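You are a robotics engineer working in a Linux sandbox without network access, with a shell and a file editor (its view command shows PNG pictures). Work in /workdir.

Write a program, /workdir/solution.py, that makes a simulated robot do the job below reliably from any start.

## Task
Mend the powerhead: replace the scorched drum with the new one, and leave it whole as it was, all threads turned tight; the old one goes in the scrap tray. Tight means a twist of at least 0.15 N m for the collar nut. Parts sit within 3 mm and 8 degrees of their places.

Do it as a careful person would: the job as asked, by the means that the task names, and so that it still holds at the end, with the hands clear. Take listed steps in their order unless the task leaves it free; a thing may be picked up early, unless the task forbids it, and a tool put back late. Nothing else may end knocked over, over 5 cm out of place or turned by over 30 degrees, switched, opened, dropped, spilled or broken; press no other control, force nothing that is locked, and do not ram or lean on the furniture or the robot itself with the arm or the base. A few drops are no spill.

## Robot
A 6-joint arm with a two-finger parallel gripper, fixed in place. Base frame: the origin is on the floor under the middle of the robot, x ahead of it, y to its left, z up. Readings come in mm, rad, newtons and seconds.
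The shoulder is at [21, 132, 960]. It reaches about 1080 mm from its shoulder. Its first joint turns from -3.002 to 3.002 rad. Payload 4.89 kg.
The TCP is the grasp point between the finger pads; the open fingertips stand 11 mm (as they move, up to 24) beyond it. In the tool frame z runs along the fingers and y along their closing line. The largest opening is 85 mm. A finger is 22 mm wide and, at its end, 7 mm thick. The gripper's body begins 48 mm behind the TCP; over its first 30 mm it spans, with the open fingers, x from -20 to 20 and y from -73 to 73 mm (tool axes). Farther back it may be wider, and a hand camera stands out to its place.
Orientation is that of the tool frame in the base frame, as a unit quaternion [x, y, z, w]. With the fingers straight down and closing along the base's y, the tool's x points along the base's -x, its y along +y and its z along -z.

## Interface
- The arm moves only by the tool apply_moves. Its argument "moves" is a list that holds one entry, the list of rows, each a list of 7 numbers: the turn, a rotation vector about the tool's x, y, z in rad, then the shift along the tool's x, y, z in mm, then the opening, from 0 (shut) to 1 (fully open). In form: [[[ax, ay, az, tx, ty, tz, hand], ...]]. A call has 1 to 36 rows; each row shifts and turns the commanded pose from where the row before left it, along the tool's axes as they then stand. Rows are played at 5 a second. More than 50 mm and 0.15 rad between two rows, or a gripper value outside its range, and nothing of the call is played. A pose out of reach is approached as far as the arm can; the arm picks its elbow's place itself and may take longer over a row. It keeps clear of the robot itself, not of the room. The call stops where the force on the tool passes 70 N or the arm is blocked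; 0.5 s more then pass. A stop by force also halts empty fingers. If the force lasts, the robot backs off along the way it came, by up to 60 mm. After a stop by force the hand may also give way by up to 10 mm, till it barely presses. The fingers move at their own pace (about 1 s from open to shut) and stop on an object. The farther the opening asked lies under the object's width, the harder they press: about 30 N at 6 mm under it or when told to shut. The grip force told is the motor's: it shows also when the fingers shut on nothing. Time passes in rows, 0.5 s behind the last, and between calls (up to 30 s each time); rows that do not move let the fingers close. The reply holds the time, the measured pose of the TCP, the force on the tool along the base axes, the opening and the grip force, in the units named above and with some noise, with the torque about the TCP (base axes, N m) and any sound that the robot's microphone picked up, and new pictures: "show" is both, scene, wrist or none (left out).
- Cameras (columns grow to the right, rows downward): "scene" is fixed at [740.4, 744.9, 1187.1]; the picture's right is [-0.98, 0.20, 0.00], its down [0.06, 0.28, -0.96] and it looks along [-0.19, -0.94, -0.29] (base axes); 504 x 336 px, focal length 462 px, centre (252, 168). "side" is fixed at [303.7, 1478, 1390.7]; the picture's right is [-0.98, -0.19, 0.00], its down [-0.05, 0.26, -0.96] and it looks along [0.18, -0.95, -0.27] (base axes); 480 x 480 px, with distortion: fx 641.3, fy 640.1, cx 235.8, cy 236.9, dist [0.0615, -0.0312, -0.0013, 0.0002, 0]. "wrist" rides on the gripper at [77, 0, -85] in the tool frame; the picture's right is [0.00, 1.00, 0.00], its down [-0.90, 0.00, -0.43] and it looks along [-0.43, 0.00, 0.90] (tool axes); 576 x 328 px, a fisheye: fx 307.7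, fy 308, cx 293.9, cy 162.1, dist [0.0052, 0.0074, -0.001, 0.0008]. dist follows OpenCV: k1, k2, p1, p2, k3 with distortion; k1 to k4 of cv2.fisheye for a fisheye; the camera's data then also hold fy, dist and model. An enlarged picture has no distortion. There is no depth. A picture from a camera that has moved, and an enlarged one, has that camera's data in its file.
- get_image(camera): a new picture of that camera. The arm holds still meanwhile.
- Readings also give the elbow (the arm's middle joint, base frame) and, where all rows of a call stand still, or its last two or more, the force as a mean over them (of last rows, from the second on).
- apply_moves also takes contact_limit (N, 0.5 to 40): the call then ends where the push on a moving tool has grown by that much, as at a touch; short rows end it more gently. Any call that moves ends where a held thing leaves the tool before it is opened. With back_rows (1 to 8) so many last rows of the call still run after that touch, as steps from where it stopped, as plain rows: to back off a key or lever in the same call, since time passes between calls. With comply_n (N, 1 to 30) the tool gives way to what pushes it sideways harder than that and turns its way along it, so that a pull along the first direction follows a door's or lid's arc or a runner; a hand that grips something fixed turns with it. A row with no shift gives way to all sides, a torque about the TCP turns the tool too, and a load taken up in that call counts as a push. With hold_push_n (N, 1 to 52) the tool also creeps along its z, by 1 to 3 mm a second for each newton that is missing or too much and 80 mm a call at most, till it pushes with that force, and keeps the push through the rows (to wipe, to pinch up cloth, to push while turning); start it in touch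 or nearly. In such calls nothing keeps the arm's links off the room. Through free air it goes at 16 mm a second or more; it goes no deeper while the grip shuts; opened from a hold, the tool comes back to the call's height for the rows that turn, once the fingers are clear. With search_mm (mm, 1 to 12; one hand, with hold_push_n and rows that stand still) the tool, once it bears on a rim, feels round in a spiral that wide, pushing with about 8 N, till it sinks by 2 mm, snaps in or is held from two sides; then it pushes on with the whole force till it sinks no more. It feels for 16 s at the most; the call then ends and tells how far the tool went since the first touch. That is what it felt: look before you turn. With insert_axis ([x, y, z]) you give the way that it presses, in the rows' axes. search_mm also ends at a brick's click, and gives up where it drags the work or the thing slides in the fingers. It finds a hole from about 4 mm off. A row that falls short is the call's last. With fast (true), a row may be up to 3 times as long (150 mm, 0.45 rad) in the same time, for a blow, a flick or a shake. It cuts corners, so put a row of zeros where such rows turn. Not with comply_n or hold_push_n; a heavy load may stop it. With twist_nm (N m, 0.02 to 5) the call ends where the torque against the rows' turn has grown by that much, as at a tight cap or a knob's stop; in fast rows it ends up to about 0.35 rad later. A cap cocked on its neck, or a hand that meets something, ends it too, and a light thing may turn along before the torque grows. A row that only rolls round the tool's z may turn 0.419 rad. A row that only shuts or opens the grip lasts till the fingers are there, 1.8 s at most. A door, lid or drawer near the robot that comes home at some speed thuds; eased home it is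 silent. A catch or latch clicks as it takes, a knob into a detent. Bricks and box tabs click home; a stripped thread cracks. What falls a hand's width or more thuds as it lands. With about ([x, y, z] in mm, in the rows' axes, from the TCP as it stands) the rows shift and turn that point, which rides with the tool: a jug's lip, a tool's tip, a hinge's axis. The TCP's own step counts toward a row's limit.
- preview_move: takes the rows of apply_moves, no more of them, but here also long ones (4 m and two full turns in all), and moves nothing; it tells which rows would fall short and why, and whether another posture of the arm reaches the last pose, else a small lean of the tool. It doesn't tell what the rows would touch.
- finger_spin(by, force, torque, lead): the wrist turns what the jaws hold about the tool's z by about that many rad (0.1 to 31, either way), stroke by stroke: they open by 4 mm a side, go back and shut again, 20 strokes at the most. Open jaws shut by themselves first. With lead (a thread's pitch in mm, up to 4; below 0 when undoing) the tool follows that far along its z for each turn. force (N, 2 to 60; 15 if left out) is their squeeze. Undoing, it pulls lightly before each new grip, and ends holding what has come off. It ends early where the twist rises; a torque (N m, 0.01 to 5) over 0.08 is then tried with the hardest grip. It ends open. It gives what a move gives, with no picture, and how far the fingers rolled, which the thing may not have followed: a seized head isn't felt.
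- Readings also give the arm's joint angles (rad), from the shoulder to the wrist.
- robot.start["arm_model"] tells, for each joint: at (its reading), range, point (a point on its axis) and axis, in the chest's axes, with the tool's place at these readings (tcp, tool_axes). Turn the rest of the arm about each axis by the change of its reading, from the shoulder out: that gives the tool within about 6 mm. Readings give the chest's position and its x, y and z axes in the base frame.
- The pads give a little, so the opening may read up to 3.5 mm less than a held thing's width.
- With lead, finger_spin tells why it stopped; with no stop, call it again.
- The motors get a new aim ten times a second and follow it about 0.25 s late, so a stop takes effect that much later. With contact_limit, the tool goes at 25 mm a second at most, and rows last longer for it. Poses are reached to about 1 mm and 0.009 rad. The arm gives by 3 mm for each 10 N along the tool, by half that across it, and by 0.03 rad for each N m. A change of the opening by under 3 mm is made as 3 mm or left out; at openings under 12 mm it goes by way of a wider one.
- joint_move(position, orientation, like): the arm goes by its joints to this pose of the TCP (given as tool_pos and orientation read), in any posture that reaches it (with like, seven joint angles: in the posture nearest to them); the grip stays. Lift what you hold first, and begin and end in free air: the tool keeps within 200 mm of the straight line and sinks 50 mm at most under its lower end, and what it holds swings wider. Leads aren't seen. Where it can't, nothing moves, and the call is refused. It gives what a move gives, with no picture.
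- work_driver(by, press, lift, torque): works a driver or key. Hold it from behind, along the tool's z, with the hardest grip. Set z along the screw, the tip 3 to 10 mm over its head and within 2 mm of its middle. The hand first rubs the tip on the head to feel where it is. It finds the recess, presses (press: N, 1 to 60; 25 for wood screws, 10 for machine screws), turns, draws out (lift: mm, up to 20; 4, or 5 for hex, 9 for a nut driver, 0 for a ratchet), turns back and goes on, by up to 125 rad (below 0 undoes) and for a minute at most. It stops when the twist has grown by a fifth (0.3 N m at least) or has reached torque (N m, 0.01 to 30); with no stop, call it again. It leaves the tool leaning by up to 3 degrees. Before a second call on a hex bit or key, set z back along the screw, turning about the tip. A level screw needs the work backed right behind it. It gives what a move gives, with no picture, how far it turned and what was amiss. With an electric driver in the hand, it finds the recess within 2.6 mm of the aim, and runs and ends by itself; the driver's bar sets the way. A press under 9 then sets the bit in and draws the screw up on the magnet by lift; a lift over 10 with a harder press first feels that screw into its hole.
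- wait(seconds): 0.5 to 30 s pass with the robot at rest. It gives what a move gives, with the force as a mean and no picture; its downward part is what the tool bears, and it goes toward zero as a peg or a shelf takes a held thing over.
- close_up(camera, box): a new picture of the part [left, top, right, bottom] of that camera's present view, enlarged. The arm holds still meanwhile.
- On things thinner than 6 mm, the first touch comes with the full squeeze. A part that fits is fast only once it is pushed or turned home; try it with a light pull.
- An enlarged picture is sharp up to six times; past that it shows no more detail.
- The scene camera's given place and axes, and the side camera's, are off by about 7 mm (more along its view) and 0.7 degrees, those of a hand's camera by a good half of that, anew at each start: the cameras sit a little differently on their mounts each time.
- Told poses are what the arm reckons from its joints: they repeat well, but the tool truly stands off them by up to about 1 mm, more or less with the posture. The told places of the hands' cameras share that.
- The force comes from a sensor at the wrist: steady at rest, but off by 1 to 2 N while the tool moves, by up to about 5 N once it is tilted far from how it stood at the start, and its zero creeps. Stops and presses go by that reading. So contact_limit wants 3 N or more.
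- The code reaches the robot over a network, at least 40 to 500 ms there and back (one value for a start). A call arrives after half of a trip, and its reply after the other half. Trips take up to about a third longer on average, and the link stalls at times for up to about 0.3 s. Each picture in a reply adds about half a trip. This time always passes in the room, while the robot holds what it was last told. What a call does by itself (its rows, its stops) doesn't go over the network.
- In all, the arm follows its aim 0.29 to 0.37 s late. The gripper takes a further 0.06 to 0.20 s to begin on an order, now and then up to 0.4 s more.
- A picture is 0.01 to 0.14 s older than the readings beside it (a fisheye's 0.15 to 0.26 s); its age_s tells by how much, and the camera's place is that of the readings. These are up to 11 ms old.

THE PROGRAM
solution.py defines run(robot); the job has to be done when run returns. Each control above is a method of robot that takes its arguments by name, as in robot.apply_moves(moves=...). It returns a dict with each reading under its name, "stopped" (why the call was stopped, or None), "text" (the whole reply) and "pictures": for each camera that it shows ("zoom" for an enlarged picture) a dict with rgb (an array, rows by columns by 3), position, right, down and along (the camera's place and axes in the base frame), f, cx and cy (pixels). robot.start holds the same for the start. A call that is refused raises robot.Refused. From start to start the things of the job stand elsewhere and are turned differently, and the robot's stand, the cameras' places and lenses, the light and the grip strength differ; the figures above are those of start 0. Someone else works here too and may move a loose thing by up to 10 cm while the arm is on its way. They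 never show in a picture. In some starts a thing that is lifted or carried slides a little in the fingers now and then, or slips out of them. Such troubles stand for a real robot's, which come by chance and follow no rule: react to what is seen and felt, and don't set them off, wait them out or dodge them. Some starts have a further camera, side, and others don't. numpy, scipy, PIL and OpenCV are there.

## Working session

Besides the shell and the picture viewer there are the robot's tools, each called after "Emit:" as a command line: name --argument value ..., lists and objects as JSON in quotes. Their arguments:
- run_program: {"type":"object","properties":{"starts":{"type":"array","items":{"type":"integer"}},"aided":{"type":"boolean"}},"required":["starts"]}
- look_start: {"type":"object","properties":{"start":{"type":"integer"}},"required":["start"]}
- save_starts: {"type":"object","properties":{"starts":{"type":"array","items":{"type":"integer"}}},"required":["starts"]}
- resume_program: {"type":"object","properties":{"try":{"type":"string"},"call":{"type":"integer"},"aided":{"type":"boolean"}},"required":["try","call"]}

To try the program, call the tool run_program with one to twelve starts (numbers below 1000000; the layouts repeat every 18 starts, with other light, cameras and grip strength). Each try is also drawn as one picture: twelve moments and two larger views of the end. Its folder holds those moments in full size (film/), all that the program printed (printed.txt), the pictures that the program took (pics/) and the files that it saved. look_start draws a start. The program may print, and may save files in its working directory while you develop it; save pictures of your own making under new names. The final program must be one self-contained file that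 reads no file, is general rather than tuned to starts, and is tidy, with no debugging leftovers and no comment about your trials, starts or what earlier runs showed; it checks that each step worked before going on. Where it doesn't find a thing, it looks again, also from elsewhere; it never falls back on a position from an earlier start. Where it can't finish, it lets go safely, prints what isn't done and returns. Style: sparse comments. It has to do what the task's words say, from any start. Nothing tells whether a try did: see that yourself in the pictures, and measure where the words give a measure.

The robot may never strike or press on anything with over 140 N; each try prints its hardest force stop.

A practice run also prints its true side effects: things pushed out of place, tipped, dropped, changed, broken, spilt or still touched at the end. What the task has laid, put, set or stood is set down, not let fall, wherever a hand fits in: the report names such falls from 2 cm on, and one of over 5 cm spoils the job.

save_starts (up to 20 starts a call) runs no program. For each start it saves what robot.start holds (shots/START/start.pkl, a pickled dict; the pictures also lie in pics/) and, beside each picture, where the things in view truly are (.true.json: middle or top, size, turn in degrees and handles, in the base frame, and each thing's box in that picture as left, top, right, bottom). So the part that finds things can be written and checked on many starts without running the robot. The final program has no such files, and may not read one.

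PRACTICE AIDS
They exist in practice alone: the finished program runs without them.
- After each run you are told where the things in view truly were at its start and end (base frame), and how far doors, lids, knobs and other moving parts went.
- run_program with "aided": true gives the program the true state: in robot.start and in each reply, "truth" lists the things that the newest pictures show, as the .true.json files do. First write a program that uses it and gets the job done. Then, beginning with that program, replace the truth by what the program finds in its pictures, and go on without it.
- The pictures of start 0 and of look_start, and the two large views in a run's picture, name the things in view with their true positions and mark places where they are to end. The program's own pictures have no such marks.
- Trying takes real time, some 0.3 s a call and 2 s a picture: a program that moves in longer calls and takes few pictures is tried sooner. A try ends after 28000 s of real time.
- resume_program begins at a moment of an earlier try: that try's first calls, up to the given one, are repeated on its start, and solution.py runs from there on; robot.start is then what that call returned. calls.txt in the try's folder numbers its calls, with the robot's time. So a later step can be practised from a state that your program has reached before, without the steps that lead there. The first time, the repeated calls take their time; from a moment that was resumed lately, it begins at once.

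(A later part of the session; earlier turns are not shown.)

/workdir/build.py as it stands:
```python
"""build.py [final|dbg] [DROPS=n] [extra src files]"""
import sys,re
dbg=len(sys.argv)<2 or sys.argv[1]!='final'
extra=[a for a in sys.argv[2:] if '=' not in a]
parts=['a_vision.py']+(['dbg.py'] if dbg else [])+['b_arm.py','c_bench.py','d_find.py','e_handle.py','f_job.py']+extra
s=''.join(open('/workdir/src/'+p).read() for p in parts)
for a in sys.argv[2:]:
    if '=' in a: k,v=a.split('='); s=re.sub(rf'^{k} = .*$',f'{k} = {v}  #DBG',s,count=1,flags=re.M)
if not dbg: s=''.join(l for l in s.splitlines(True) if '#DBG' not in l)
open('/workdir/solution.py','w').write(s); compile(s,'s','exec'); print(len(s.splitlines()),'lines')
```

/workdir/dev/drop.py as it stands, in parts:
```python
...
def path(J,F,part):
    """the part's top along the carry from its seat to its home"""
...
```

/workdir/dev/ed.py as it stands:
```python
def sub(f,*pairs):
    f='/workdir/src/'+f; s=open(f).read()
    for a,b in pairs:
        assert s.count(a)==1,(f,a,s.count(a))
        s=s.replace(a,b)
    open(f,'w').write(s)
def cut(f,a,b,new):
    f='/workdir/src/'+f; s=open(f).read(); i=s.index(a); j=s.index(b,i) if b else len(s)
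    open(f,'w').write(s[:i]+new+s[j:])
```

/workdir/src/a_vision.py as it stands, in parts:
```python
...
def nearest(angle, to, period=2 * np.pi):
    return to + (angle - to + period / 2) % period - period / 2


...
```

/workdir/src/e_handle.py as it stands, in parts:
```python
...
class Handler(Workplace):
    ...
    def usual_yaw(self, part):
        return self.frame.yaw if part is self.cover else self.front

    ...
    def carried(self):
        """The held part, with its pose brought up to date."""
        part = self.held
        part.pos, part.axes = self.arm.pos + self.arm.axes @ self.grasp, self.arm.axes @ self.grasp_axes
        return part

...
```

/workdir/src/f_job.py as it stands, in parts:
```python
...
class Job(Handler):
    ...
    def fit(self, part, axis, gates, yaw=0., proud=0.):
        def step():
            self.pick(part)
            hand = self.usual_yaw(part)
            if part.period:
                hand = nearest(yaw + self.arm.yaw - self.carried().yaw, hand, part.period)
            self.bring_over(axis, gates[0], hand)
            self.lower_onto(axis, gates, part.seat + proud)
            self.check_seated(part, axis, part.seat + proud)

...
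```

```bash
cd /workdir && cat src/b_arm.py src/c_bench.py
```

```text
# ---------------------------------------------------------------- moving

FULL_OPEN = 85.
NO_LEAN = np.zeros(3)


def tool_axes(yaw, lean=NO_LEAN):
    """Fingers down and the camera's side towards yaw, then tipped by the rotation vector lean."""
    return Rot.from_rotvec(lean).as_matrix() @ turn(yaw) @ np.diag([1., -1., -1.])


def yaw_and_lean(axes):
    hinge = np.cross(-UP, axes[:, 2])
    lean = hinge * np.arctan2(np.linalg.norm(hinge), -axes[2, 2]) / max(np.linalg.norm(hinge), 1e-9)
    x = Rot.from_rotvec(-lean).apply(axes[:, 0])
    return np.arctan2(x[1], x[0]), lean


def tip_length(opening):
    return float(np.interp(opening, [0, 20, 30, 40, 55, 70, 85], [23.8, 24.1, 23.5, 22.4, 19.8, 16, 11]))


def ribbon(*corners):
    """Points on a strip along corners, each given as half the strip's width and a place in the other two axes."""
    lines = [np.linspace(a, b, int(np.linalg.norm(np.subtract(a, b)) / 7) + 2)[:-1] for a, b in zip(corners, corners[1:])]
    return np.array([(across, *place) for half, *place in join(*lines, corners[-1])
                     for across in np.linspace(-half, half, int(half / 3.7) + 2)])


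WRIST = join(
    [(*xy, z) for z, size in ((-96, 72), (-108, 76), (-125, 76), (-150, 76), (-190, 80), (-240, 120)) for xy in circle(size, 20)],
    ribbon((19, -38, -80), (19, -20, -48), (19, 20, -48), (19, 38, -80)),
    ribbon((5, 40, -110), (14, 62, -92), (14, 87, -78), (14, 98, -103))[:, [1, 0, 2]],
    ribbon((18, -31, -78), (18, -55, -78), (18, -55, -120))[:, [1, 0, 2]])


@lru_cache(64)
def hand_cloud(*openings):
    """Points on the hand's surface, in the tool's axes."""
    fingers = [ribbon((11, half, tip - 28), (11, half, tip), (11, half + 7, tip), (11, half + 8.3, tip - 13), (11, half + 12, tip - 25),
                      (17, half + 14, tip - 36), (17, half + 31, tip - 40), (18, 62 + 0.26 * half, -55), (18, 56 + 0.3 * half, -80))
               for half, tip in ((opening / 2, tip_length(opening)) for opening in openings)]
    return join(WRIST, *fingers, *(finger * [1, -1, 1] for finger in fingers))


class Arm:
    """A pose is seven numbers: the TCP, the yaw (not wrapped) and the lean."""

    def __init__(self, robot):
        self.robot = robot
        self.read(robot.start)
        self.aim = self.pose.copy()
        self.opening = FULL_OPEN
        self.mount = np.zeros(6)
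        self.lens = robot.start['pictures']['wrist']
        self.lens_pos = (self.lens['position'] - self.pos) @ self.axes
        self.lens_axes = View(self.lens).axes @ self.axes

        model = robot.start['arm_model']
        points, side = np.array(model['point']), np.array(model['axis'][1])
        radial = np.cross(side, UP)
        self.shoulder = points[0] + robot.start['chest position']
        self.offset = (model['tcp'] - points[0]) @ side
        self.span = sum(np.linalg.norm(np.cross(points[k + 1] - points[k], side)) for k in (2, 3)) - 12
        self.hand_length = np.linalg.norm(np.cross(model['tcp'] - points[5], radial))
        self.wrist_length = (points[6] - points[5]) @ radial
        self.roll_range = min(model['range'][6][1], -model['range'][6][0]) - 0.22

    def read(self, reply):
        self.pos = np.array(reply['tool_pos'], float)
        self.axes = Rot.from_quat(reply['orientation']).as_matrix()
        self.force = np.array(reply.get('mean force', reply['ft_force']), float)
        self.torque = np.array(reply['torque'], float)
        self.width = reply['gripper_width']
        self.stopped = reply['stopped'] or ''
        yaw, lean = yaw_and_lean(self.axes)
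        joints = reply['joint angles']
        self.yaw = nearest(yaw, np.pi + joints[0] - joints[6])
        self.pose = np.array([*self.pos, self.yaw, *lean])
        self.reply = reply  #DBG

    def bearing(self, pos):
        away = pos - self.shoulder
        return np.arctan2(away[1], away[0]) - np.arcsin(self.offset / np.hypot(away[0], away[1]))

    def yaw_limits(self, pos):
        middle = np.pi + self.bearing(pos)
        return middle - self.roll_range, middle + self.roll_range

    def room(self, way):
        """How far the wrist can still roll that way, as a signed angle."""
        return self.yaw_limits(self.pos)[way > 0] - self.aim[3]

    def wrist(self, pos, lean):
        """Three points along the link behind the hand: its joints and its cap."""
        fingers = Rot.from_rotvec(lean).apply(-UP)
        joint = pos - self.hand_length * fingers
        link = np.cross(np.cross(fingers, turn(self.bearing(joint))[:, 0]), fingers)
        return joint - np.outer([0, 1, 1.3], link) * self.wrist_length / np.linalg.norm(link)

    def reaches(self, pos, lean=NO_LEAN):
        near, far, _ = self.wrist(pos, lean)
        away = far - self.shoulder
        return np.hypot(away @ turn(self.bearing(near))[:, 0], away[2]) < self.span

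    def within_reach(self, pos):
        while not self.reaches(pos):
            pos = pos + 10 * level(self.shoulder - pos, 0) / apart(self.shoulder, pos)
        return pos

    def play(self, rows, **options):
        rows = [[float(x) for x in row[:6]] + [float(row[6]) / FULL_OPEN] for row in rows]
        for k in range(0, len(rows), 36):
            self.read(self.robot.apply_moves(moves=[rows[k:k + 36]], **options))
            trace(self, len(rows), options, k + 36 >= len(rows))  #DBG
            if self.stopped:
                break
        if self.stopped or np.linalg.norm(self.pos - self.aim[:3]) > 8:
            self.aim = self.pose.copy()
        if 'left the tool' in self.stopped:
            raise Slipped('a part slipped out of the fingers')

    def still(self, count=1):
        return [[0] * 6 + [self.opening]] * count

    def follow(self, poses, step=45., touch=None, rest=1):
        """Go straight from pose to pose. With touch, stop at that force and tell whether it did."""
        start = self.aim if touch else self.aim + 0.4 * (self.pose - self.aim)
        rows = []
        for a, b in zip([start, *poses], poses):
            way = b - a
            count = int(np.ceil(max(np.linalg.norm(way[:3]) / step, (abs(way[3]) + np.linalg.norm(way[4:])) / 0.14, 1)))
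            frames = [tool_axes(p[3], p[4:]) for p in np.linspace(a, b, count + 1)]
            rows += [[*Rot.from_matrix(r.T @ s).as_rotvec(), *(way[:3] @ r / count), self.opening]
                     for r, s in zip(frames, frames[1:])]
        self.aim = poses[-1].copy()
        if touch:
            self.play(rows, contact_limit=float(touch))
            return bool(self.stopped)
        rows = sabotage(self, rows)  #DBG
        self.play(rows + self.still(rest))
        if self.stopped:
            raise Retry(f'the arm was stopped on its way ({self.stopped})')
        return False

    def move(self, pos, yaw=None, **options):
        return self.follow([np.array([*pos, self.aim[3] if yaw is None else yaw, *self.aim[4:]])], **options)

    def shift(self, by, **options):
        return self.move(self.aim[:3] + by, **options)

    def settle(self, pos=None, within=0.35):
        """Correct the aim until the readings agree with it."""
        if pos is not None:
            self.aim[:3] = pos
        for attempt in range(7):
            miss = self.aim[:3] - self.pos
            twist = Rot.from_matrix(self.axes.T @ tool_axes(self.aim[3], self.aim[4:])).as_rotvec()
            if max(np.hypot(*miss[:2]), abs(miss[2]) / 1.5, np.abs(twist).max() * 45) < within + 0.03 * attempt:
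                return
            gain = 0.9 if np.linalg.norm(miss) > 1.2 else 0.6
            self.play([[*(0.5 * twist), *(gain * miss @ self.axes), self.opening]])

    def roll_rows(self, angle, rise=0., step=0.41):
        count = int(abs(angle) / step) + 1
        self.aim[2:4] += rise, angle
        return [[0, 0, -angle / count, 0, 0, -rise / count, self.opening] for _ in range(count)]

    def roll_to(self, yaw):
        self.play(self.roll_rows(yaw - self.aim[3]) + self.still())

    def fingers(self, opening):
        self.opening = float(np.clip(opening, 0, FULL_OPEN))
        self.play(self.still(2))

    def view(self, reply, name):
        note_truth(reply, self)  #DBG
        return View({**reply['pictures'][name], 'position': self.pos + self.axes @ self.lens_pos}, self.mount)

    def picture(self):
        return self.view(self.robot.get_image(camera='wrist'), 'wrist')

    def close_up(self, point, radius):
        right, down, along = self.lens_axes @ self.axes.T
        eye = View({**self.lens, 'position': self.pos + self.axes @ self.lens_pos,
                    'right': right, 'down': down, 'along': along}, self.mount)
        size = np.array(self.lens['rgb'].shape[1::-1])
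        half = max(radius * self.lens['f'] / np.linalg.norm(point - eye.pos), 45)
        middle = np.clip(eye.pixel(point), 12, size - 12)
        sides = np.minimum(half, np.minimum(middle, size - middle))
        box = [int(x) for x in (*(middle - sides), *(middle + sides))]
        return self.view(self.robot.close_up(camera='wrist', box=box), 'zoom')


# ---------------------------------------------------------------- the powerhead and its parts

# The powerhead's frame: u from the crankshaft towards the studs, v towards the leaflet, z above the bench.
STUDS = (77., 125.)
STUD_TOP = 144.
SHAFT_TOP = 126.3
HUB_TOP = 114.
BLOCK = (13.8, 0., 146.)
BOARD_TOP = 10.
TRAY_RIM, TRAY_FLOOR = 28., 4.
LEAFLET_SLOPE = 0.54
FRONT_EDGE = -112.
BENCH_GUESS = 720.
STATIONS = [*((u, -40, 240) for u in (-270, -120, 30, 180, 330, 480)), (120, 120, 300), (-20, 120, 300)]
THREAD = 7.6
PITCH = 1.25
TWIST_AIMED, TWIST_NEEDED = 0.28, 0.2
COLLAR_SNAP = 1.2
STEEL, SCORCHED, BRASS, RED_PAINT = (0.08, -0.13), (0., 0.25), (0.34, -0.96), (0.86, -0.1)

# Blocks: the ranges of u, v and z, and a radius by which they are widened.
POWERHEAD_BLOCKS = [
    (-900, 900, -200, 400, -30, 0, 0), (-88, 168, -73, 73, 0, 12, 0), (-50, 130, -70, 70, 0, 40, 0),
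    (-58, 147, -55, 55, 0, 85, 0), (48, 82, -72, -55, 0, 72, 0), (0, 78, 55, 90, 0, 80, 0),
    (-51, -45, -46, 46, 0, 106, 0), (-51, 60, 40, 46, 0, 106, 0), (58, 141, -26, 45, 0, 106, 0),
    (0, 0, 0, 0, 0, 100, 29), (0, 0, 0, 0, 0, SHAFT_TOP, 5), *((u, u, 0, 0, 0, STUD_TOP, 4) for u in STUDS),
    (-85, -58, -36, 36, 30, 72, 0), (-130, -130, -26, 26, 41, 59, 9), *((-130, -85, v, v, 41, 59, 9) for v in (-26, 26))]
LEAFLET_BLOCKS = [(-215, 215, LEAFLET_SLOPE * z - 3, 170, 0, 1.3 * z + 6, 0) for z in 20 * (1.3 ** np.arange(11) - 1)]
BOARD_BLOCKS = [(-80, 80, -50, 50, 0, BOARD_TOP, 0), (-64, -38, 3, 46, 0, 18, 0), *((u, u, -23, -23, 0, 16, 3) for u in (-50, 0))]
TRAY_BLOCKS = [(-65, 65, -55, 55, 0, TRAY_FLOOR, 0), *((u, u, -54, 54, 0, TRAY_RIM, 2) for u in (-63, 63)),
               *((-64, 64, v, v, 0, TRAY_RIM, 2) for v in (-53, 53))]

SLOTS = [oblong(2.65, 48, at=(7 * k, 0)) for k in (-1, 0, 1)]
LABEL = rim(oblong(46, 12))
VENTS = join(*map(rim, SLOTS))
NUT_FACE = join(rim(hexagon(19)), ring(8.6))
COVER_FACE = join(LABEL, VENTS + [-46.7, 0, -14, 0, 0])
COVER_WHOLE = join(COVER_FACE, rim(oblong(194, 92, at=(32.2, 0)), -14))
SHAFT_END = join(ring(7.4), ring(10, -1.3))
TRAY = join(rim(oblong(130, 110)), rim(oblong(124, 104)))
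BOARD = rim(oblong(160, 100))


class Frame:
    def __init__(self, origin, yaw):
        self.origin, self.yaw = origin, yaw

    def at(self, u, v, z=0.):
        return self.origin + turn(self.yaw) @ [u, v, z]

    def local(self, points):
        return (points - self.origin) @ turn(self.yaw)


class Obstacles:
    """Groups of blocks, each in a frame of its own."""

    def __init__(self, groups):
        self.groups = [(frame, np.array(blocks, float).T) for frame, blocks in groups]
        self.bottoms, self.tops = (np.concatenate([b[k] + frame.origin[2] for frame, b in self.groups]) for k in (4, 5))

    def beside(self, points):
        """Level distance from each point to each block, below zero inside."""
        distances = []
        for frame, (u0, u1, v0, v1, _, _, radius) in self.groups:
            u, v = frame.local(points).T[:2, :, None]
            du, dv = np.maximum(u0 - u, u - u1), np.maximum(v0 - v, v - v1)
            distances.append(np.hypot(du.clip(0), dv.clip(0)) + np.maximum(du, dv).clip(max=0) - radius)
        return np.hstack(distances)

    def gaps(self, points):
        z = points[:, 2:]
        return np.hypot(self.beside(points).clip(0), z - np.clip(z, self.bottoms, self.tops)).min(1)

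    def floors(self, points, margin=0.):
        return np.where(self.beside(points) <= margin, self.tops, self.tops[0]).max(1)

    def sunk(self, points, depth):
        """The share of the points that lie that deep inside a block."""
        z = points[:, 2:]
        return ((self.beside(points) < -1.5) & (z < self.tops - depth) & (z > self.bottoms + 2)).any(1).mean()

    def flat(self, place, radius):
        return self.floors(place[None], radius)[0] == self.floors(place[None], -radius / 2)[0]

    def overhang(self, points):
        return ((self.beside(points) < 4) & (self.bottoms > points[:, 2].max())).any()

    def support(self, place, radius):
        """Height of what a thing of that radius would lie on."""
        return np.median(self.floors(place + 0.8 * radius * heading(fan(0, 2.5, 1))))


@dataclass(eq=False)
class Part:
    name: str
    outline: np.ndarray
    shape: Shape
    width: float            # between the fingers
    depth: float            # how far below its top the fingertips go
    seat: float             # height of its top when fitted
    period: float = 0.      # turn after which it looks the same; 0 if round
    reversible: bool = False
    ahead: float = 0.       # from its top's middle to where it is gripped
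    wall: float = 0.        # radius of a wall that can be gripped from the open side
    tint: tuple = STEEL
    home: np.ndarray = None
    pos: np.ndarray = None  # its top's middle, as last seen
    axes: np.ndarray = None
    lost: bool = False

    def __post_init__(self):
        self.height = -self.shape.cloud[:, 2].min()
        self.radius = np.hypot(*self.outline[:, :2].T).max()
        radii = np.hypot(*self.shape.cloud[:, :2].T)
        widest = self.shape.cloud[radii > 0.75 * radii.max(), 2]
        self.girth, self.band = 2 * radii.max(), np.linspace(widest.max(), widest.min(), 12)

    @property
    def yaw(self):
        return np.arctan2(self.axes[1, 0], self.axes[0, 0])

    @property
    def upright(self):
        return self.axes[2, 2] > np.cos(0.03)

    def put(self, pos, yaw):
        self.pos, self.axes = np.array(pos), turn(yaw)

    def middle(self):
        return self.pos + self.axes @ self.shape.middle

    def cloud(self):
        return self.pos + self.shape.cloud @ self.axes.T

    def grip_point(self):
        return self.pos + self.axes @ [self.ahead, 0, tip_length(self.width) - self.depth]

    def grip_turns(self):
        """The tool's yaws, from the part's own, at which the fingers meet it squarely."""
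        return np.array([0, np.pi]) if self.ahead else np.pi / 2 + np.arange(0, 6.2, self.period or SIXTH / 2)

    def blocks(self):
        """A frame, and blocks in it that enclose the part."""
        if not self.upright:
            cloud = self.cloud() - self.pos
            return Frame(self.pos, 0.), [(*np.ravel([cloud.min(0), cloud.max(0)], 'F'), 0)]
        return Frame(self.pos, self.yaw), [
            (*corners[:, 0].take([1, 0]), *corners[:, 1].take([2, 0]), bottom, top, 0) if len(corners) == 4
            else (0, 0, 0, 0, bottom, top, np.hypot(*corners[0])) for corners, top, bottom in self.shape.solid]

    def attitudes(self):
        """The ways in which it may have come to lie."""
        if self.ahead:
            step, most, spins = 0.14, 0.8, fan(self.yaw, 0.55, 0.14)
        else:
            step, most = np.pi / 12, np.pi / 2 if self.reversible else np.pi
            spins = np.arange(0, self.period + 0.01, SIXTH / 3)[:3]
        return [Rot.from_rotvec(tilt * hinge).as_matrix() @ turn(spin) for tilt in np.arange(0, most + 0.01, step)
                for hinge in heading(np.linspace(0, 2 * np.pi, max(round(6 * np.sin(tilt) / step), 1), endpoint=False))
                for spin in spins]


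def make_nut():
    shape = Shape([(hexagon(19), 0, -11.5), (circle(24), -11.5, -13)], [(circle(8.6), 1, -14)])
    return Part('collar nut', join(NUT_FACE, ring(24, -11.5, True)), shape, 19, 10, 145, SIXTH)


def make_cover():
    steps = [(oblong(length, width, at=(32.2, 0)), top, bottom)
             for length, width, top, bottom in ((194, 92, -14, -17), (170, 89, -17, -30), (150, 40, -30, -40))]
    shape = Shape([(oblong(52, 26), 0, -14), *steps], [(oblong(46, 12), 1, -9)])
    return Part('clutch cover', COVER_FACE, shape, 26, 12, BLOCK[2], 2 * np.pi, ahead=14, tint=RED_PAINT)


def make_collar():
    shape = Shape([(circle(18), 0, -11)], [(circle(11), 1, -12)])
    return Part('retaining collar', join(ring(18), ring(11), ring(18, -11, True)), shape, 18, 6.2, 128, reversible=True)


def make_washer():
    shape = Shape([(circle(30), 0, -5.5)], [(circle(27), 1, -3.5), (circle(11), 1, -7)])
    return Part('cup washer', join(ring(29.7), ring(27), ring(11, -3.5)), shape, 30, 4.8, 120.4, tint=BRASS)


def make_sprocket():
    shape = Shape([(circle(36), 0, -9)], [(hexagon(21.8), 1, -10)])
    return Part('rim sprocket', join(ring(36), rim(hexagon(21.8))), shape, 36, 8, 113, SIXTH, reversible=True)


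def make_drum(name, tint):
    shape = Shape([(hexagon(21), 0, -10), (circle(68), -10, -27.5)], [(circle(16.8), 1, -28), (circle(62), -13, -28)])
    outline = join(rim(hexagon(20.9)), ring(16.9), ring(68, -10)[::3])
    return Part(name, outline, shape, 21, 9.2, HUB_TOP, SIXTH, wall=32.5, tint=tint)
```

```bash
cd /workdir && cat src/d_find.py; cat dev/dr.py
```

```text
# ---------------------------------------------------------------- finding things

class Workplace:
    """Knows where things are, looks for them, and takes the hand among them."""

    def __init__(self, robot):
        self.robot = robot
        self.arm = Arm(robot)
        self.frame = self.board = self.tray = self.leaflet = self.shaft = self.studs = None
        self.nuts = [make_nut(), make_nut()]
        self.cover, self.collar, self.washer, self.sprocket = make_cover(), make_collar(), make_washer(), make_sprocket()
        self.old_drum, self.new_drum = make_drum('scorched drum', SCORCHED), make_drum('new drum', STEEL)
        self.parts = [*self.nuts, self.cover, self.collar, self.washer, self.sprocket, self.old_drum, self.new_drum]
        self.held = None
        self.grasp = self.grasp_axes = self.grasp_width = None
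        self.earlier = {station: [] for station in STATIONS}

    @property
    def front(self):
        """The tool's yaw with the camera on the side away from the leaflet."""
        return self.frame.yaw - np.pi / 2

    def z(self, height):
        return self.frame.origin[2] + height

    def known(self, but=None):
        return [part for part in self.parts if part.pos is not None and not part.lost and part not in (but, self.held)]

    def obstacles(self, but=None):
        groups = [(self.frame, POWERHEAD_BLOCKS), (self.board, BOARD_BLOCKS), (self.tray, TRAY_BLOCKS), (self.leaflet, LEAFLET_BLOCKS)]
        groups += [part.blocks() for part in self.known(but)]
        return Obstacles([group for group in groups if group[0]])

    def check_grip(self):
        if self.held and abs(self.arm.width - self.grasp_width) > 4.5:
            raise Slipped(f'the {self.held.name} is not in the fingers')

    def load(self):
        """Points on the held part, in the tool's axes."""
        return self.grasp + self.held.shape.cloud @ self.grasp_axes.T if self.held else np.zeros((0, 3))

    def safe_heights(self, poses):
        things = self.obstacles()
        cloud = join(hand_cloud(self.arm.opening, self.arm.width), self.load())
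        margin = 12 if self.held and self.held is not self.cover else 20
        clouds = [cloud @ tool_axes(pose[3], pose[4:]).T for pose in poses]
        return np.array([(things.floors(pose[:3] + c, 14) - c[:, 2]).max() + margin for pose, c in zip(poses, clouds)])

    def travel(self, pos, yaw, lean=NO_LEAN):
        """Go over whatever is in the way; a part is carried no higher than that needs."""
        arm = self.arm
        goal = np.array([*pos, yaw, *lean])
        stride = 25 if self.held else 40
        count = int(max(apart(arm.aim, pos) / stride, np.linalg.norm(goal[3:] - arm.aim[3:]) / 0.13))
        way = np.linspace(arm.aim, goal, count + 2) if count else np.zeros((0, 7))
        if count:
            need = maximum_filter1d(self.safe_heights(way), 3)
            floor = slice(None, None, count + 1 if self.held else 1)
            need[floor] = np.maximum(need, way[:, 2])[floor]
            way[:, 2] = np.minimum(np.maximum.accumulate(need), np.maximum.accumulate(need[::-1])[::-1])
        arm.follow([*way, goal], step=35 if self.held else 45, rest=2)
        self.check_grip()

    def viewpoint(self, pos):
        pos = self.arm.within_reach(pos)
        return self.arm.within_reach(level(pos, max(pos[2], *self.safe_heights([np.array([*pos, self.front, *NO_LEAN])]))))

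    # ---- the powerhead

    def places_to_try(self):
        middle = level(self.arm.shoulder, BENCH_GUESS + 100)
        pics = self.robot.start['pictures']
        patches = [biggest_patch(View(pics[name]), red, middle, 1100, 0.2) for name in ('scene', 'wrist', 'side') if name in pics]
        places = [place for place, area in patches if area > 6000]
        return places + [middle + turn(a) @ [650, 0, 0] for a in (0, -0.7, 0.7, -1.4, 1.4, -2.1, 2.1)]

    def find_powerhead(self):
        arm = self.arm
        height = max(arm.pos[2], BENCH_GUESS + 340)
        for place in self.places_to_try():
            for _ in range(2):
                away = level(place - arm.shoulder, 0)
                distance = np.linalg.norm(away)
                stand = arm.shoulder + away * np.clip(distance - 40, 420, 780) / distance
                arm.move(level(stand, height), np.pi + np.arctan2(away[1], away[0]), rest=2)
                view = arm.picture()
                middle, area = biggest_patch(view, red, level(place, BENCH_GUESS + 132), 350, 0.5)
                if area < 8000:
                    break
                fit = best(match(view, COVER_WHOLE, along_sight(view, middle, BENCH_GUESS + BLOCK[2] + dz), 70, 0.6,
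                                 fan(0, np.pi, 0.05)) for dz in (-30, 0, 30))
                fit = best(match(view, COVER_WHOLE, along_sight(view, fit.pos, fit.pos[2] + dz), 4, 1.5,
                                 fan(fit.yaw, 0.04, 0.01)) for dz in range(-20, 21, 4))
                show('overview', fit)  #DBG
                if fit.score > 0.4:
                    yaw = nearest(fit.yaw, arm.yaw + np.pi / 2)
                    self.frame = Frame(fit.pos - turn(yaw) @ BLOCK, yaw)
                    return
                place = middle
        raise Trouble('the powerhead was not found')

    def feel_height(self):
        arm, block = self.arm, self.frame.at(*BLOCK)
        arm.opening = 17.
        arm.move(level(block, arm.pos[2]), self.front)
        arm.move(block + UP * 50)
        if not arm.move(block - UP * 5, step=4, touch=4):
            raise Trouble('the cover was not felt')
        arm.shift(UP * 3)
        arm.shift(-UP * 6, step=1, touch=3)
        self.frame.origin[2] = arm.pos[2] - tip_length(arm.width) - BLOCK[2]

    def calibrate(self):
        """Find the error of the camera's mount, and the nuts, from views all round the cover."""
        arm, frame = self.arm, self.frame
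        outlines = [LABEL, VENTS, NUT_FACE, NUT_FACE]
        marks = np.array([frame.at(*BLOCK), frame.at(-32.9, 0, 132)] + [frame.at(u, 0, 145) for u in STUDS])
        yaws = [frame.yaw] * 4
        pics = []
        arm.shift(UP * 26)
        arm.opening = FULL_OPEN
        for u, z, quarters, radius in ((0, 196, 0, 60), (45, 196, -1, 70), (45, 280, 0, 105), (45, 196, 1, 70), (100, 196, 0, 55)):
            arm.move(frame.at(u, 0, z), self.front + quarters * np.pi / 2, rest=2)
            pics.append(arm.close_up(frame.at(u, 0, 140), radius).pic)

        def sharpness(mount):
            view = View(pics[0], mount)
            return sum(match(view, outlines[k], marks[k], 14, 3, fan(frame.yaw, 0.02, 0.01)).score for k in (0, 1))

        mount = max((np.array([0, 0, d, 0, 0, 0.]) for d in range(-15, 16, 3)), key=sharpness)
        for span in (14, 3, 1.5):
            sightings = []
            for pic in pics:
                view = View(pic, mount)
                for k, outline in enumerate(outlines):
                    if view.shows(marks[k] + outline[:, :3] @ turn(frame.yaw).T):
                        slack = SIXTH / 2 if k > 1 and span > 2 else 0.02
                        fit = measure(view, outline, marks[k], span, yaws[k], slack)
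                        if fit.score > 0.45:
                            sightings.append((pic, k, view.pixel(fit.pos), fit))

            def misses(x):
                points = marks + np.column_stack([x[6:].reshape(-1, 2), np.zeros(4)])
                errors = [(View(pic, x[:6]).pixel(points[k]) - pixel) * np.linalg.norm(points[k] - pic['position'])
                          / pic['f'] / 0.1 for pic, k, pixel, _ in sightings]
                return np.concatenate([*errors, x[:3] / 4, x[3:6] / 0.008])

            if len(sightings) < 7 or len({k for _, k, _, _ in sightings}) < 4:
                raise Trouble('the cover and its nuts could not be made out')
            solved = least_squares(misses, np.append(mount, np.zeros(8)), loss='soft_l1', x_scale='jac')
            mount = solved.x[:6]
            marks[:, :2] += solved.x[6:].reshape(-1, 2)
            yaws = [best(s[3] for s in sightings if s[1] == k).yaw for k in range(4)]
            note('calib', mount[:3], np.degrees(mount[3:]), len(sightings), 'rms', np.sqrt(np.mean(solved.fun[:-6] ** 2)) * 0.1, np.array([s[3].score for s in sightings]))  #DBG
        if np.median(np.abs(solved.fun)) > 2.5 or abs(apart(marks[2], marks[3]) - 48) > 1.5:
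            raise Trouble('the views of the cover do not agree')
        arm.mount = mount
        line = marks[3] - marks[1]
        yaw = nearest(np.arctan2(line[1], line[0]), frame.yaw)
        self.frame = Frame(level(marks[2:].mean(0) - turn(yaw) @ [np.mean(STUDS), 0, 0], frame.origin[2]), yaw)
        DBG['frame'] = self.frame  #DBG
        note('frame', self.frame.origin, np.degrees(yaw), [loc(m) for m in marks])  #DBG
        pickle.dump((self.frame.origin, yaw, mount, marks), open('calib.pkl', 'wb'))  #DBG
        self.studs = marks[2:]
        self.shaft = self.frame.at(0, 0)
        for nut, place, nut_yaw in zip(self.nuts, self.studs, yaws[2:]):
            nut.put(place, nut_yaw)
        self.cover.put(marks[0], yaw)
        for part in (self.collar, self.washer, self.sprocket, self.old_drum):
            part.put(self.frame.at(0, 0, part.seat), yaw)

    def measure_shaft(self):
        top = level(self.shaft, self.z(SHAFT_TOP))
        self.arm.opening = 50.
        for height in (45, 60, 35):
            self.travel(top + UP * height, self.front)
            fit = measure(self.arm.close_up(top, 16), SHAFT_END, top, 3, res=9)
            show('shaft', fit)  #DBG
            if fit.score > 0.4:
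                self.shaft = fit.pos
                return
        raise Trouble('the crankshaft was not made out')

    # ---- the bench

    def look_from(self, station):
        if not self.held:
            self.arm.opening = FULL_OPEN
        self.travel(self.arm.within_reach(self.frame.at(*station)), self.front)
        return self.arm.picture()

    def survey(self, stations):
        """Keep pictures of the bench, to tell later where something has come to lie."""
        for station in stations:
            self.earlier[station].append(self.look_from(station))

    def find_board(self):
        fit = best(measure(self.earlier[station][0], BOARD, self.frame.at(290, 0, BOARD_TOP), 110, self.frame.yaw, 0.6, 2)
                   for station in STATIONS[3:5])
        show('board', fit)  #DBG
        if fit.score > 0.4:
            self.board = Frame(level(fit.pos, self.z(0)), fit.yaw)

    def find_leaflet(self):
        """Seek the pose in which the margin of its panel is whitest against what lies round it."""
        def border(out):
            return np.array([(u, -1.5 * out, 0) for u in range(-195, 196, 30)]
                            + [(side * (210 + out), LEAFLET_SLOPE * z, z) for side in (-1, 1) for z in range(10, 100, 15)])

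        places = np.array([self.frame.at(u, v) for u in range(-120, 220, 7) for v in range(70, 250, 6)])
        fits = []
        for yaw in fan(self.frame.yaw, 0.45, 0.03):
            contrast = 0
            for station in STATIONS[:5]:
                inner, outer = (self.earlier[station][0].colours(places[:, None] + border(out) @ turn(yaw).T).min(-1) for out in (-5, 5))
                contrast += (inner - outer > 70).mean(1) / 5
            fits.append(Fit(places[contrast.argmax()], yaw, contrast.max()))
        fit = best(fits)
        show('leaflet', fit, 'clutch leaflet')  #DBG
        if fit.score > 0.2:
            self.leaflet = Frame(fit.pos, fit.yaw)

    def upright_match(self, part, view, station):
        return match(view, part.outline, self.frame.at(station[0], 0, part.height), 110, 1.5, fan(0, part.period / 2, 0.12))

    def find_new_drum(self):
        drum = self.new_drum
        fit = best(self.upright_match(drum, self.earlier[station][0], station) for station in STATIONS[:6])
        show('new drum', fit)  #DBG
        drum.put(fit.pos, fit.yaw)
        drum.lost = fit.score < 0.35

    def sight_tray(self, view):
        around = level(self.tray.origin if self.tray else view.pos, self.z(TRAY_RIM))
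        middle, area = biggest_patch(view, green, around, 220, 0.5)
        if area < 2500:
            return False
        fit = best(measure(view, TRAY, middle, 45, self.frame.yaw + k * np.pi / 4, np.pi / 8, 2) for k in (-1, 0, 1, 2))
        show(f'tray {area}', fit, 'scrap tray')  #DBG
        if fit.score > 0.3:
            self.tray = Frame(level(fit.pos, self.z(0)), fit.yaw)
        return fit.score > 0.3

    def find_tray(self):
        if not any(self.sight_tray(self.look_from(station)) for station in STATIONS):
            raise Trouble('the scrap tray was not found')

    def see(self, part, span, slack=SIXTH / 2):
        view = self.arm.close_up(part.pos, part.radius + span + 6)
        return measure(view, part.outline, part.pos, span, part.yaw, min(slack, part.period / 2))

    def leads(self, part):
        """Places where the part may lie, the likeliest first."""
        things, middle, rise = self.obstacles(part), part.middle(), part.shape.size / 2
        last = level(middle, min(middle[2], things.support(middle, part.radius) + rise))
        yield last
        for station in sorted(STATIONS, key=lambda station: apart(self.frame.at(*station), last)):
            view = self.look_from(station)
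            spots = changes(self.earlier[station], view, self.frame.at(station[0], station[1] + 40), part.radius, part.tint)
            note('changes', DBG['shots'], station, [loc(p)[:2].round().tolist() for p in spots], DBG['shares'], true(part.name))  #DBG
            for spot in spots[:6]:
                ray = np.linspace(view.pos, spot, 150)
                yield along_sight(view, spot, ray[np.argmax(things.gaps(ray) < 1), 2] + rise)
            fit = self.upright_match(part, view, station)
            if fit.score > 0.4:
                part.put(fit.pos, fit.yaw)
                yield part.middle()

    def views_of(self, place, size, things):
        """Close views from three sides from which little hides the place."""
        arm = self.arm
        u, v, z = self.frame.local(place)
        arm.opening = FULL_OPEN
        stands = [self.viewpoint(self.frame.at(u + du, v + dv, z + 40 + min(size, 90)))
                  for du, dv in ((-65, 50), (0, -30), (65, 50), (-75, 85), (75, 85), (0, 20), (0, 90))]

        def hidden(stand):
            eye = stand + tool_axes(self.front) @ arm.lens_pos
            return sum(things.gaps(np.linspace(place + 8 * UP + aside, eye, 40)[3:]).min() == 0
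                       for aside in 0.3 * size * heading(fan(0, 2.5, 1.25)))

        views = []
        for stand in sorted(stands, key=hidden)[:3]:
            self.travel(stand, self.front)
            views.append(arm.close_up(place, size))
        return views

    def inspect(self, part, place):
        """Score, middle and axes of the part's likeliest pose at about that place."""
        things, shape = self.obstacles(part), part.shape
        span = 30 + shape.size / 4
        views = self.views_of(place, shape.size + span, things)
        score, middle, axes = locate(views, shape, place, span, part.attitudes(), things)
        colour = np.mean([tinted(view.colours(middle + shape.inside @ axes.T), part.tint) for view in views])
        note('inspect', part.name, DBG['shots'], 'at', loc(place), f's={score:.2f} c={colour:.2f}', loc(middle), 'tilt', round(np.degrees(np.arccos(axes[2, 2]))), true(part.name))  #DBG
        for other in self.known(part):
            if np.linalg.norm(other.middle() - middle) < 5:
                score *= 0 if other.name == part.name else 0.6
        return score * (colour > 0.25), middle, axes

    def adopt(self, part, middle, axes):
        things, shape = self.obstacles(part), part.shape
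        if part.reversible and axes[2, 2] < 0:
            axes = axes * [1, -1, -1]
        if abs(axes[2, 2]) > np.cos(0.2 if things.flat(middle, part.radius) else 0.03 + 0.9 / shape.size):
            side = np.sign(axes[2, 2])
            axes = turn(np.arctan2(axes[1, 0], axes[0, 0])) * [1, side, side]
            resting = things.support(middle, part.radius) + part.height / 2
            if abs(middle[2] - resting) < 2.5:
                middle = level(middle, resting)
        part.pos, part.axes, part.lost = middle - axes @ shape.middle, axes, False

    def search(self, part, trust_last):
        """Follow the leads until the part is plainly seen, or else settle for the best sighting."""
        tried, sightings, last = [], [], part.middle()
        for place in self.leads(part):
            for score, middle, axes in sightings:
                if score > 0.42 and np.linalg.norm(middle - place) < 15 and trust_last:
                    return self.adopt(part, middle, axes)
            while self.frame.local(place)[1] > FRONT_EDGE and all(np.linalg.norm(place - other) > 18 for other in tried):
                score, middle, axes = self.inspect(part, place)
                expected = trust_last and np.linalg.norm(middle - last) < 20
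                if score > (0.5 if expected else 0.65 if apart(middle, place) < 20 else 0.95):
                    return self.adopt(part, middle, axes)
                tried.append(place)
                sightings.append((score, middle, axes))
                if score > 0.3:
                    place = middle
        sightings = [(score - apart(middle, last) / 1500, middle, axes) for score, middle, axes in sightings if score > 0.35]
        if not sightings:
            raise Trouble(f'the {part.name} was not found')
        self.adopt(part, *max(sightings, key=lambda sighting: sighting[0])[1:])
"""one line per drill/slip episode"""
import sys,re
run=sys.argv[1]
for s in sys.argv[2:]:
    print('#####',s); out=''
    for no,l in enumerate(open(f'runs/{run}_start{s}/log.txt'),1):
        l=re.sub(r'\s+',' ',l); l=l.replace('[ ','[')
        if l.startswith('====='):
            if 'RETRY' in out or 'insp' in out or 'STOP' in out: print(out)
            out=f'L{no} {l[6:]}'; skipped=0
        elif l.startswith('RETRY'): out+=' RETRY('+l.split('[')[0].split(' ',3)[3][-22:]+'['+l.split('[')[-1]+')'
        elif l.startswith('inspect'):
            m=re.match(r'inspect \D+(\d+) at .* s=(\S+) c=(\S+) \[(.*?)\] tilt (\d+)',l)
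            if float(m[2])>0.5 and float(m[3])>0.25:
                p=[float(x) for x in m[4].split()]
                T=[([float(x) for x in a.split()],t) for a,t in re.findall(r'T\[(.*?)\] y\S+ t(\d+)',l)]
                T=min(T,key=lambda t:sum((a-b)**2 for a,b in zip(t[0],p))) if T else None
                e=sum((a-b)**2 for a,b in zip(T[0],p))**.5 if T else -1
                out+=f" {'.'*min(skipped,30)}insp#{m[1]}({p[0]:.0f},{p[1]:.0f},{p[2]:.0f} t{m[5]}/{T and T[1]} e{e:.0f} s{m[2]})"; skipped=0
            else: skipped+=1
        elif l.startswith('rescue'): out+=' R'+re.search(r'slant (\S+)',l)[1]
        elif l.startswith('turn up'): out+=' U'+'/'.join(l.split()[2:4])
        elif l.startswith('RESCUE'): out+=' FAIL('+' '.join(l.split()[-2:])+')'
        elif l.startswith('no grip'): out+=' NOGRIP'
        elif l.startswith('nudge'): out+=' NUDGE'
        elif l.startswith(('STOP','RECOV')): out+=' '+l
    if 'RETRY' in out or 'insp' in out or 'STOP' in out: print(out)
```

```bash
cd /workdir && cp -r src src_029 && python3 - <<'E'
import sys; sys.path.insert(0,'dev')
from ed import *
sub('src/f_job.py',("""            hand = self.usual_yaw(part)
            if part.period:
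                hand = nearest(yaw + self.arm.yaw - self.carried().yaw, hand, part.period)
""","""            hand = self.front
            if part.period:
                hand = nearest(yaw + self.arm.yaw - self.carried().yaw, hand, part.period)
"""))
E
python3 build.py dbg DROPS=3
```

```text
1762 linesTraceback (most recent call last):
  File "<stdin>", line 3, in <module>
  File "/workdir/dev/ed.py", line 2, in sub
    f='/workdir/src/'+f; s=open(f).read()
                           ~~~~^^^
FileNotFoundError: [Errno 2] No such file or directory: '/workdir/src/src/f_job.py'
```

Emit:
run_program --starts '[20,23,26,29,32,35]' --aided true

```text
start 20: the program ran to its end; ended at 1139 s after 494 calls; force stops 0; side effects: none; picture: runs/029_start20/film.png
truly, at the start (base frame, mm): new drum middle [843.0, -69.0, 734.0], turned 47.0 degrees; clutch cover middle [657.0, -312.0, 846.0], turned -135.0 degrees; collar nut middle [635.0, -334.0, 859.0], turned -135.0 degrees; collar nut middle [601.0, -367.0, 859.0], turned -135.0 degrees; scorched drum middle [690.0, -279.0, 821.0], turned -135.0 degrees; scrap tray top [912.0, -183.0, 724.0], turned -135.0 degrees
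truly, at the end (base frame, mm): new drum middle [690.0, -279.0, 821.0], turned 45.0 degrees; clutch cover middle [657.0, -312.0, 846.0], turned -135.0 degrees; collar nut middle [635.0, -334.0, 859.0], turned -163.0 degrees; collar nut middle [601.0, -367.0, 859.0], turned -49.0 degrees; scorched drum middle [912.0, -184.0, 738.0], turned -135.0 degrees; scrap tray top [912.0, -183.0, 724.0], turned -135.0 degrees; scrap tray middle [912.0, -183.0, 734.0], turned -135.0 degrees
Done: the new drum is fitted, both nuts are tight, and the scorched drum is in the tray.

start 23: the program ran to its end; ended at 1225 s after 537 calls; force stops 0; side effects: none; picture: runs/029_start23/film.png
truly, at the start (base frame, mm): new drum middle [793.0, -188.0, 734.0], turned 53.0 degrees; clutch cover middle [551.0, -488.0, 846.0], turned -135.0 degrees; collar nut middle [529.0, -510.0, 859.0], turned -135.0 degrees; collar nut middle [495.0, -544.0, 859.0], turned -135.0 degrees; scorched drum middle [584.0, -456.0, 821.0], turned -135.0 degrees; scrap tray top [806.0, -360.0, 724.0], turned -135.0 degrees
truly, at the end (base frame, mm): new drum middle [583.0, -456.0, 821.0], turned 44.0 degrees; clutch cover middle [550.0, -489.0, 846.0], turned -135.0 degrees; collar nut middle [529.0, -510.0, 859.0], turned -121.0 degrees; collar nut middle [495.0, -544.0, 859.0], turned -67.0 degrees; scorched drum middle [807.0, -360.0, 738.0], turned -135.0 degrees; scrap tray top [806.0, -360.0, 724.0], turned -135.0 degrees; scrap tray middle [806.0, -360.0, 734.0], turned -135.0 degrees; clutch leaflet middle [807.0, -619.0, 853.0], turned -133.0 degrees
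Done: the new drum is fitted, both nuts are tight, and the scorched drum is in the tray.

start 26: the program ran to its end; ended at 1092 s after 524 calls; force stops 0; side effects: none; picture: runs/029_start26/film.png
truly, at the start (base frame, mm): new drum middle [715.0, -110.0, 734.0], turned 159.0 degrees; clutch cover middle [586.0, -312.0, 846.0], turned -135.0 degrees; collar nut middle [564.0, -334.0, 859.0], turned -135.0 degrees; collar nut middle [530.0, -367.0, 859.0], turned -135.0 degrees; scorched drum middle [619.0, -279.0, 821.0], turned -135.0 degrees; scrap tray top [842.0, -184.0, 724.0], turned -135.0 degrees
truly, at the end (base frame, mm): new drum middle [619.0, -279.0, 821.0], turned 167.0 degrees; clutch cover middle [586.0, -312.0, 846.0], turned -135.0 degrees; collar nut middle [564.0, -334.0, 859.0], turned -49.0 degrees; collar nut middle [530.0, -367.0, 859.0], turned -56.0 degrees; scorched drum middle [841.0, -183.0, 738.0], turned -135.0 degrees; scrap tray top [842.0, -184.0, 724.0], turned -135.0 degrees; scrap tray middle [842.0, -184.0, 734.0], turned -135.0 degrees
Done: the new drum is fitted, both nuts are tight, and the scorched drum is in the tray.

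start 29: the program ran to its end; ended at 1039 s after 476 calls; force stops 0; side effects: none; picture: runs/029_start29/film.png
truly, at the start (base frame, mm): new drum middle [855.0, -196.0, 734.0], turned 97.0 degrees; rim sprocket middle [689.0, -421.0, 829.0], turned -135.0 degrees; clutch cover middle [657.0, -453.0, 846.0], turned -135.0 degrees; collar nut middle [635.0, -475.0, 859.0], turned -135.0 degrees; collar nut middle [601.0, -509.0, 859.0], turned -135.0 degrees; scorched drum middle [689.0, -421.0, 821.0], turned -135.0 degrees; scrap tray top [912.0, -325.0, 724.0], turned -135.0 degrees
truly, at the end (base frame, mm): new drum middle [690.0, -421.0, 821.0], turned 105.0 degrees; rim sprocket middle [492.0, -618.0, 741.0], turned 109.0 degrees; cup washer middle [429.0, -732.0, 723.0], turned -135.0 degrees; clutch cover middle [314.0, -831.0, 740.0], turned 45.0 degrees; retaining collar middle [501.0, -605.0, 735.0], turned -148.0 degrees; collar nut middle [426.0, -630.0, 736.0], turned 165.0 degrees; collar nut middle [383.0, -688.0, 726.0], turned 164.0 degrees; scorched drum middle [902.0, -323.0, 738.0], turned -135.0 degrees; scrap tray top [912.0, -325.0, 724.0], turned -135.0 degrees; clutch parts board middle [480.0, -608.0, 729.0], turned -135.0 degrees; clutch leaflet middle [806.0, -669.0, 853.0], turned -125.0 degrees
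Stopped: the rim sprocket could not be picked up. Not done: fit the rim sprocket; fit the cup washer; push on the retaining collar; fit the cover; tighten the inner collar nut; tighten the outer collar nut; check the scrap tray

start 32: the program ran to its end; ended at 998 s after 485 calls; force stops 0; side effects: none; picture: runs/029_start32/film.png
truly, at the start (base frame, mm): new drum middle [823.0, -89.0, 734.0], turned -39.0 degrees; clutch cover middle [622.0, -347.0, 846.0], turned -135.0 degrees; collar nut middle [600.0, -369.0, 859.0], turned -135.0 degrees; collar nut middle [566.0, -403.0, 859.0], turned -135.0 degrees; scorched drum middle [654.0, -315.0, 821.0], turned -135.0 degrees; scrap tray top [877.0, -219.0, 724.0], turned -135.0 degrees; clutch parts board middle [445.0, -502.0, 729.0], turned -135.0 degrees; clutch leaflet middle [765.0, -571.0, 853.0], turned -132.0 degrees
truly, at the end (base frame, mm): new drum middle [654.0, -314.0, 821.0], turned -15.0 degrees; clutch cover middle [621.0, -348.0, 846.0], turned -135.0 degrees; collar nut middle [600.0, -369.0, 859.0], turned -49.0 degrees; collar nut middle [566.0, -403.0, 859.0], turned -55.0 degrees; scorched drum middle [877.0, -219.0, 738.0], turned -135.0 degrees; scrap tray top [877.0, -219.0, 724.0], turned -135.0 degrees; scrap tray middle [877.0, -219.0, 734.0], turned -135.0 degrees
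Done: the new drum is fitted, both nuts are tight, and the scorched drum is in the tray.

start 35: the program ran to its end; ended at 687 s after 303 calls; force stops 0; side effects: none; picture: runs/029_start35/film.png
truly, at the start (base frame, mm): new drum middle [613.0, -212.0, 734.0], turned 175.0 degrees; clutch cover middle [480.0, -418.0, 846.0], turned -135.0 degrees; collar nut middle [458.0, -440.0, 859.0], turned -135.0 degrees; collar nut middle [424.0, -474.0, 859.0], turned -135.0 degrees; scorched drum middle [513.0, -385.0, 821.0], turned -135.0 degrees; scrap tray top [736.0, -290.0, 724.0], turned -135.0 degrees; clutch leaflet middle [585.0, -622.0, 853.0], turned -140.0 degrees; clutch parts board middle [304.0, -573.0, 729.0], turned -135.0 degrees
truly, at the end (base frame, mm): new drum middle [613.0, -212.0, 734.0], turned 175.0 degrees; rim sprocket middle [512.0, -385.0, 829.0], turned 62.0 degrees; cup washer middle [513.0, -386.0, 838.0], turned -142.0 degrees; clutch cover middle [139.0, -798.0, 740.0], turned -135.0 degrees; retaining collar middle [509.0, -428.0, 810.0], turned -136.0 degrees; collar nut middle [247.0, -595.0, 736.0], turned 165.0 degrees; collar nut middle [210.0, -656.0, 726.0], turned 165.0 degrees; scorched drum middle [512.0, -385.0, 821.0], turned 62.0 degrees; scrap tray top [736.0, -290.0, 724.0], turned -135.0 degrees; clutch leaflet middle [585.0, -622.0, 853.0], turned -140.0 degrees; clutch parts board middle [305.0, -573.0, 729.0], turned -135.0 degrees; scrap tray middle [736.0, -290.0, 734.0], turned -135.0 degrees
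Stopped: the retaining collar could not be picked up. Not done: take off the retaining collar; take off the cup washer; take off the rim sprocket; put the scorched drum in the tray; fit the new drum; fit the rim sprocket; fit the cup washer; push on the retaining collar; fit the cover; tighten the inner collar nut; tighten the outer collar nut; check the scrap tray
```

```bash
cd /workdir && python3 - <<'E'
import sys; sys.path.insert(0,'dev')
from ed import *
sub('f_job.py',("""            hand = self.usual_yaw(part)
            if part.period:
                hand = nearest(yaw + self.arm.yaw - self.carried().yaw, hand, part.period)
""","""            hand = self.front
            if part.period:
                hand = nearest(yaw + self.arm.yaw - self.carried().yaw, hand, part.period)
"""))
E
python3 dev/dr.py 029 20 23 26 29 32 35
```

```text
##### 20
L59 undo the inner collar nut  RETRY(ed out of the fingers [287.8 -33.7 55.9] ) .insp#25(405,-25,6 t2/0 e1 s1.27) insp#28(218,-24,20 t101/101 e0 s0.71) R-90 U0/-45 insp#31(279,-8,16 t2/0 e1 s1.17)
L130 take off the cover  RETRY(ed out of the fingers [245.4 11.3 155.2] ) insp#38(221,-10,73 t31/31 e1 s0.97) R0 U0/0 RETRY(ed out of the fingers [416.4 129.1 138.1] ) insp#43(430,138,20 t4/0 e2 s1.06)
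L416 fit the cover  RETRY(over does not go home [535.9 18.3 82.4] )
##### 23
L56 undo the inner collar nut  RETRY(ed out of the fingers [207.3 -20.7 147.7] ) insp#21(209,-36,20 t98/101 e1 s0.53) insp#25(406,-27,6 t2/0 e1 s1.22) R45 U0/45 FAIL(fingers 0.0) insp#28(276,-1,16 t2/0 e2 s1.08)
L122 take off the cover  RETRY(ed out of the fingers [295.2 13.4 89.4] ) insp#35(262,3,28 t6/5 e2 s0.82) insp#38(262,2,28 t6/5 e2 s0.93) R0 U0/0 RETRY(ed out of the fingers [304.7 148. 72.9] ) insp#43(302,160,20 t3/0 e2 s1.02)
L201 take off the retaining collar  RETRY(ed out of the fingers [334.8 11.8 50.7] ) .insp#61(257,16,18 t90/90 e1 s0.73) R-60 U0/-45
L273 take off the rim sprocket  RETRY(ed out of the fingers [244.1 6.8 75.3] ) insp#71(220,5,22 t1/0 e1 s1.22)
L350 fit the rim sprocket  RETRY(ed out of the fingers [192.4 5.1 167.2] ) insp#87(184,6,9 t17/17 e2 s0.91) R-30 U0/-30
L536 tighten the outer collar nut  RETRY(ed out of the fingers [249. -12.8 78.8] ) .insp#118(313,-18,16 t2/0 e1 s1.08)
##### 26
L58 undo the inner collar nut  RETRY(ed out of the fingers [185.7 -17.8 175.2] ) insp#21(180,-24,7 t1/0 e1 s1.40) R-15 U0/-15
L118 take off the cover  RETRY(ed out of the fingers [294.7 13.2 90.2] ) insp#28(266,8,28 t6/5 e1 s0.77) insp#31(267,8,28 t6/5 e0 s0.94) R0 U0/0
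L194 take off the cup washer  RETRY(ed out of the fingers [357.3 31.9 57.9] ) .insp#51(269,23,13 t8/0 e1 s1.15)
L305 fit the rim sprocket  RETRY(ed out of the fingers [115.3 2.9 179.7] ) .....insp#85(191,6,11 t22/22 e1 s1.01) R-30 U0/-30
L405 push on the retaining collar  .insp#101(296,-32,15 t2/0 e0 s1.19)
##### 29
L59 undo the inner collar nut  RETRY(ed out of the fingers [335.4 -42.5 50.9] ) insp#21(298,-37,16 t1/0 e1 s1.00)
L108 take off the cover  RETRY(ed out of the fingers [221.7 9.2 215.4] ) insp#28(180,-16,87 t58/57 e9 s0.61) insp#31(177,-18,95 t58/57 e0 s0.61) ....insp#49(177,-18,95 t58/57 e1 s0.91) R0 U0/0 RETRY(ed out of the fingers [490.9 72.8 72. ] ) .........insp#86(445,111,20 t2/0 e3 s0.89) insp#89(444,111,20 t1/0 e2 s0.96)
L357 fit the rim sprocket  insp#117(277,7,22 t25/25 e1 s1.10) R0 U0/0 insp#121(278,1,22 t25/25 e1 s1.28) R0 U0/0 insp#125(280,-0,22 t25/25 e1 s1.24) R14 U0/14 insp#129(281,1,21 t24/25 e0 s1.25) R0 U0/0 insp#133(280,0,21 t24/24 e1 s1.35) R0 U0/0 insp#137(280,1,22 t24/24 e1 s1.28) R0 U0/0 STOP the rim sprocket could not be picked up 
##### 32
L58 undo the inner collar nut  RETRY(ed out of the fingers [287.8 -34.5 55.3] ) .insp#25(235,-25,20 t23/21 e1 s1.29) R0 U0/0
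L121 take off the cover  RETRY(ed out of the fingers [513.9 20.6 74.9] ) insp#32(438,16,24 t5/3 e1 s0.75) insp#35(439,16,24 t5/3 e0 s0.93) R0 U0/0
L184 take off the retaining collar  RETRY(ed out of the fingers [336.3 10.9 50.2] ) .insp#53(269,9,15 t2/0 e1 s1.17)
L475 tighten the outer collar nut  RETRY(ed out of the fingers [255.5 -12.3 70.9] ) .insp#99(329,-20,16 t2/0 e1 s1.18)
##### 35
L86 take off the cover  RETRY(ed out of the fingers [245.9 10.8 155.9] ) insp#23(191,-15,84 t41/41 e1 s0.81) insp#26(190,-15,83 t41/41 e1 s0.74) R0 U0/0
L145 take off the retaining collar  RETRY(ed out of the fingers [144.3 4. 185. ] ) .insp#44(33,28,91 t1/0 e1 s0.77) NOGRIP NUDGE insp#47(33,28,90 t1/0 e1 s0.86) NOGRIP NUDGE insp#50(33,28,90 t1/0 e0 s0.65) NOGRIP NUDGE insp#53(33,28,90 t1/0 e1 s0.63) NOGRIP NUDGE insp#56(33,28,90 t1/0 e1 s0.67) NOGRIP NUDGE insp#59(33,28,90 t2/0 e1 s0.67) NOGRIP NUDGE insp#62(33,28,90 t1/0 e1 s0.71) NOGRIP NUDGE insp#65(33,28,90 t1/0 e0 s0.71) NOGRIP NUDGE insp#68(33,28,90 t1/0 e1 s0.63) NOGRIP NUDGE insp#71(33,28,90 t1/0 e1 s0.76) NOGRIP NUDGE insp#74(33,28,90 t2/0 e1 s0.67) NOGRIP NUDGE insp#77(33,28,90 t1/0 e1 s0.71) NOGRIP NUDGE STOP the retaining collar could not be picked up 
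```

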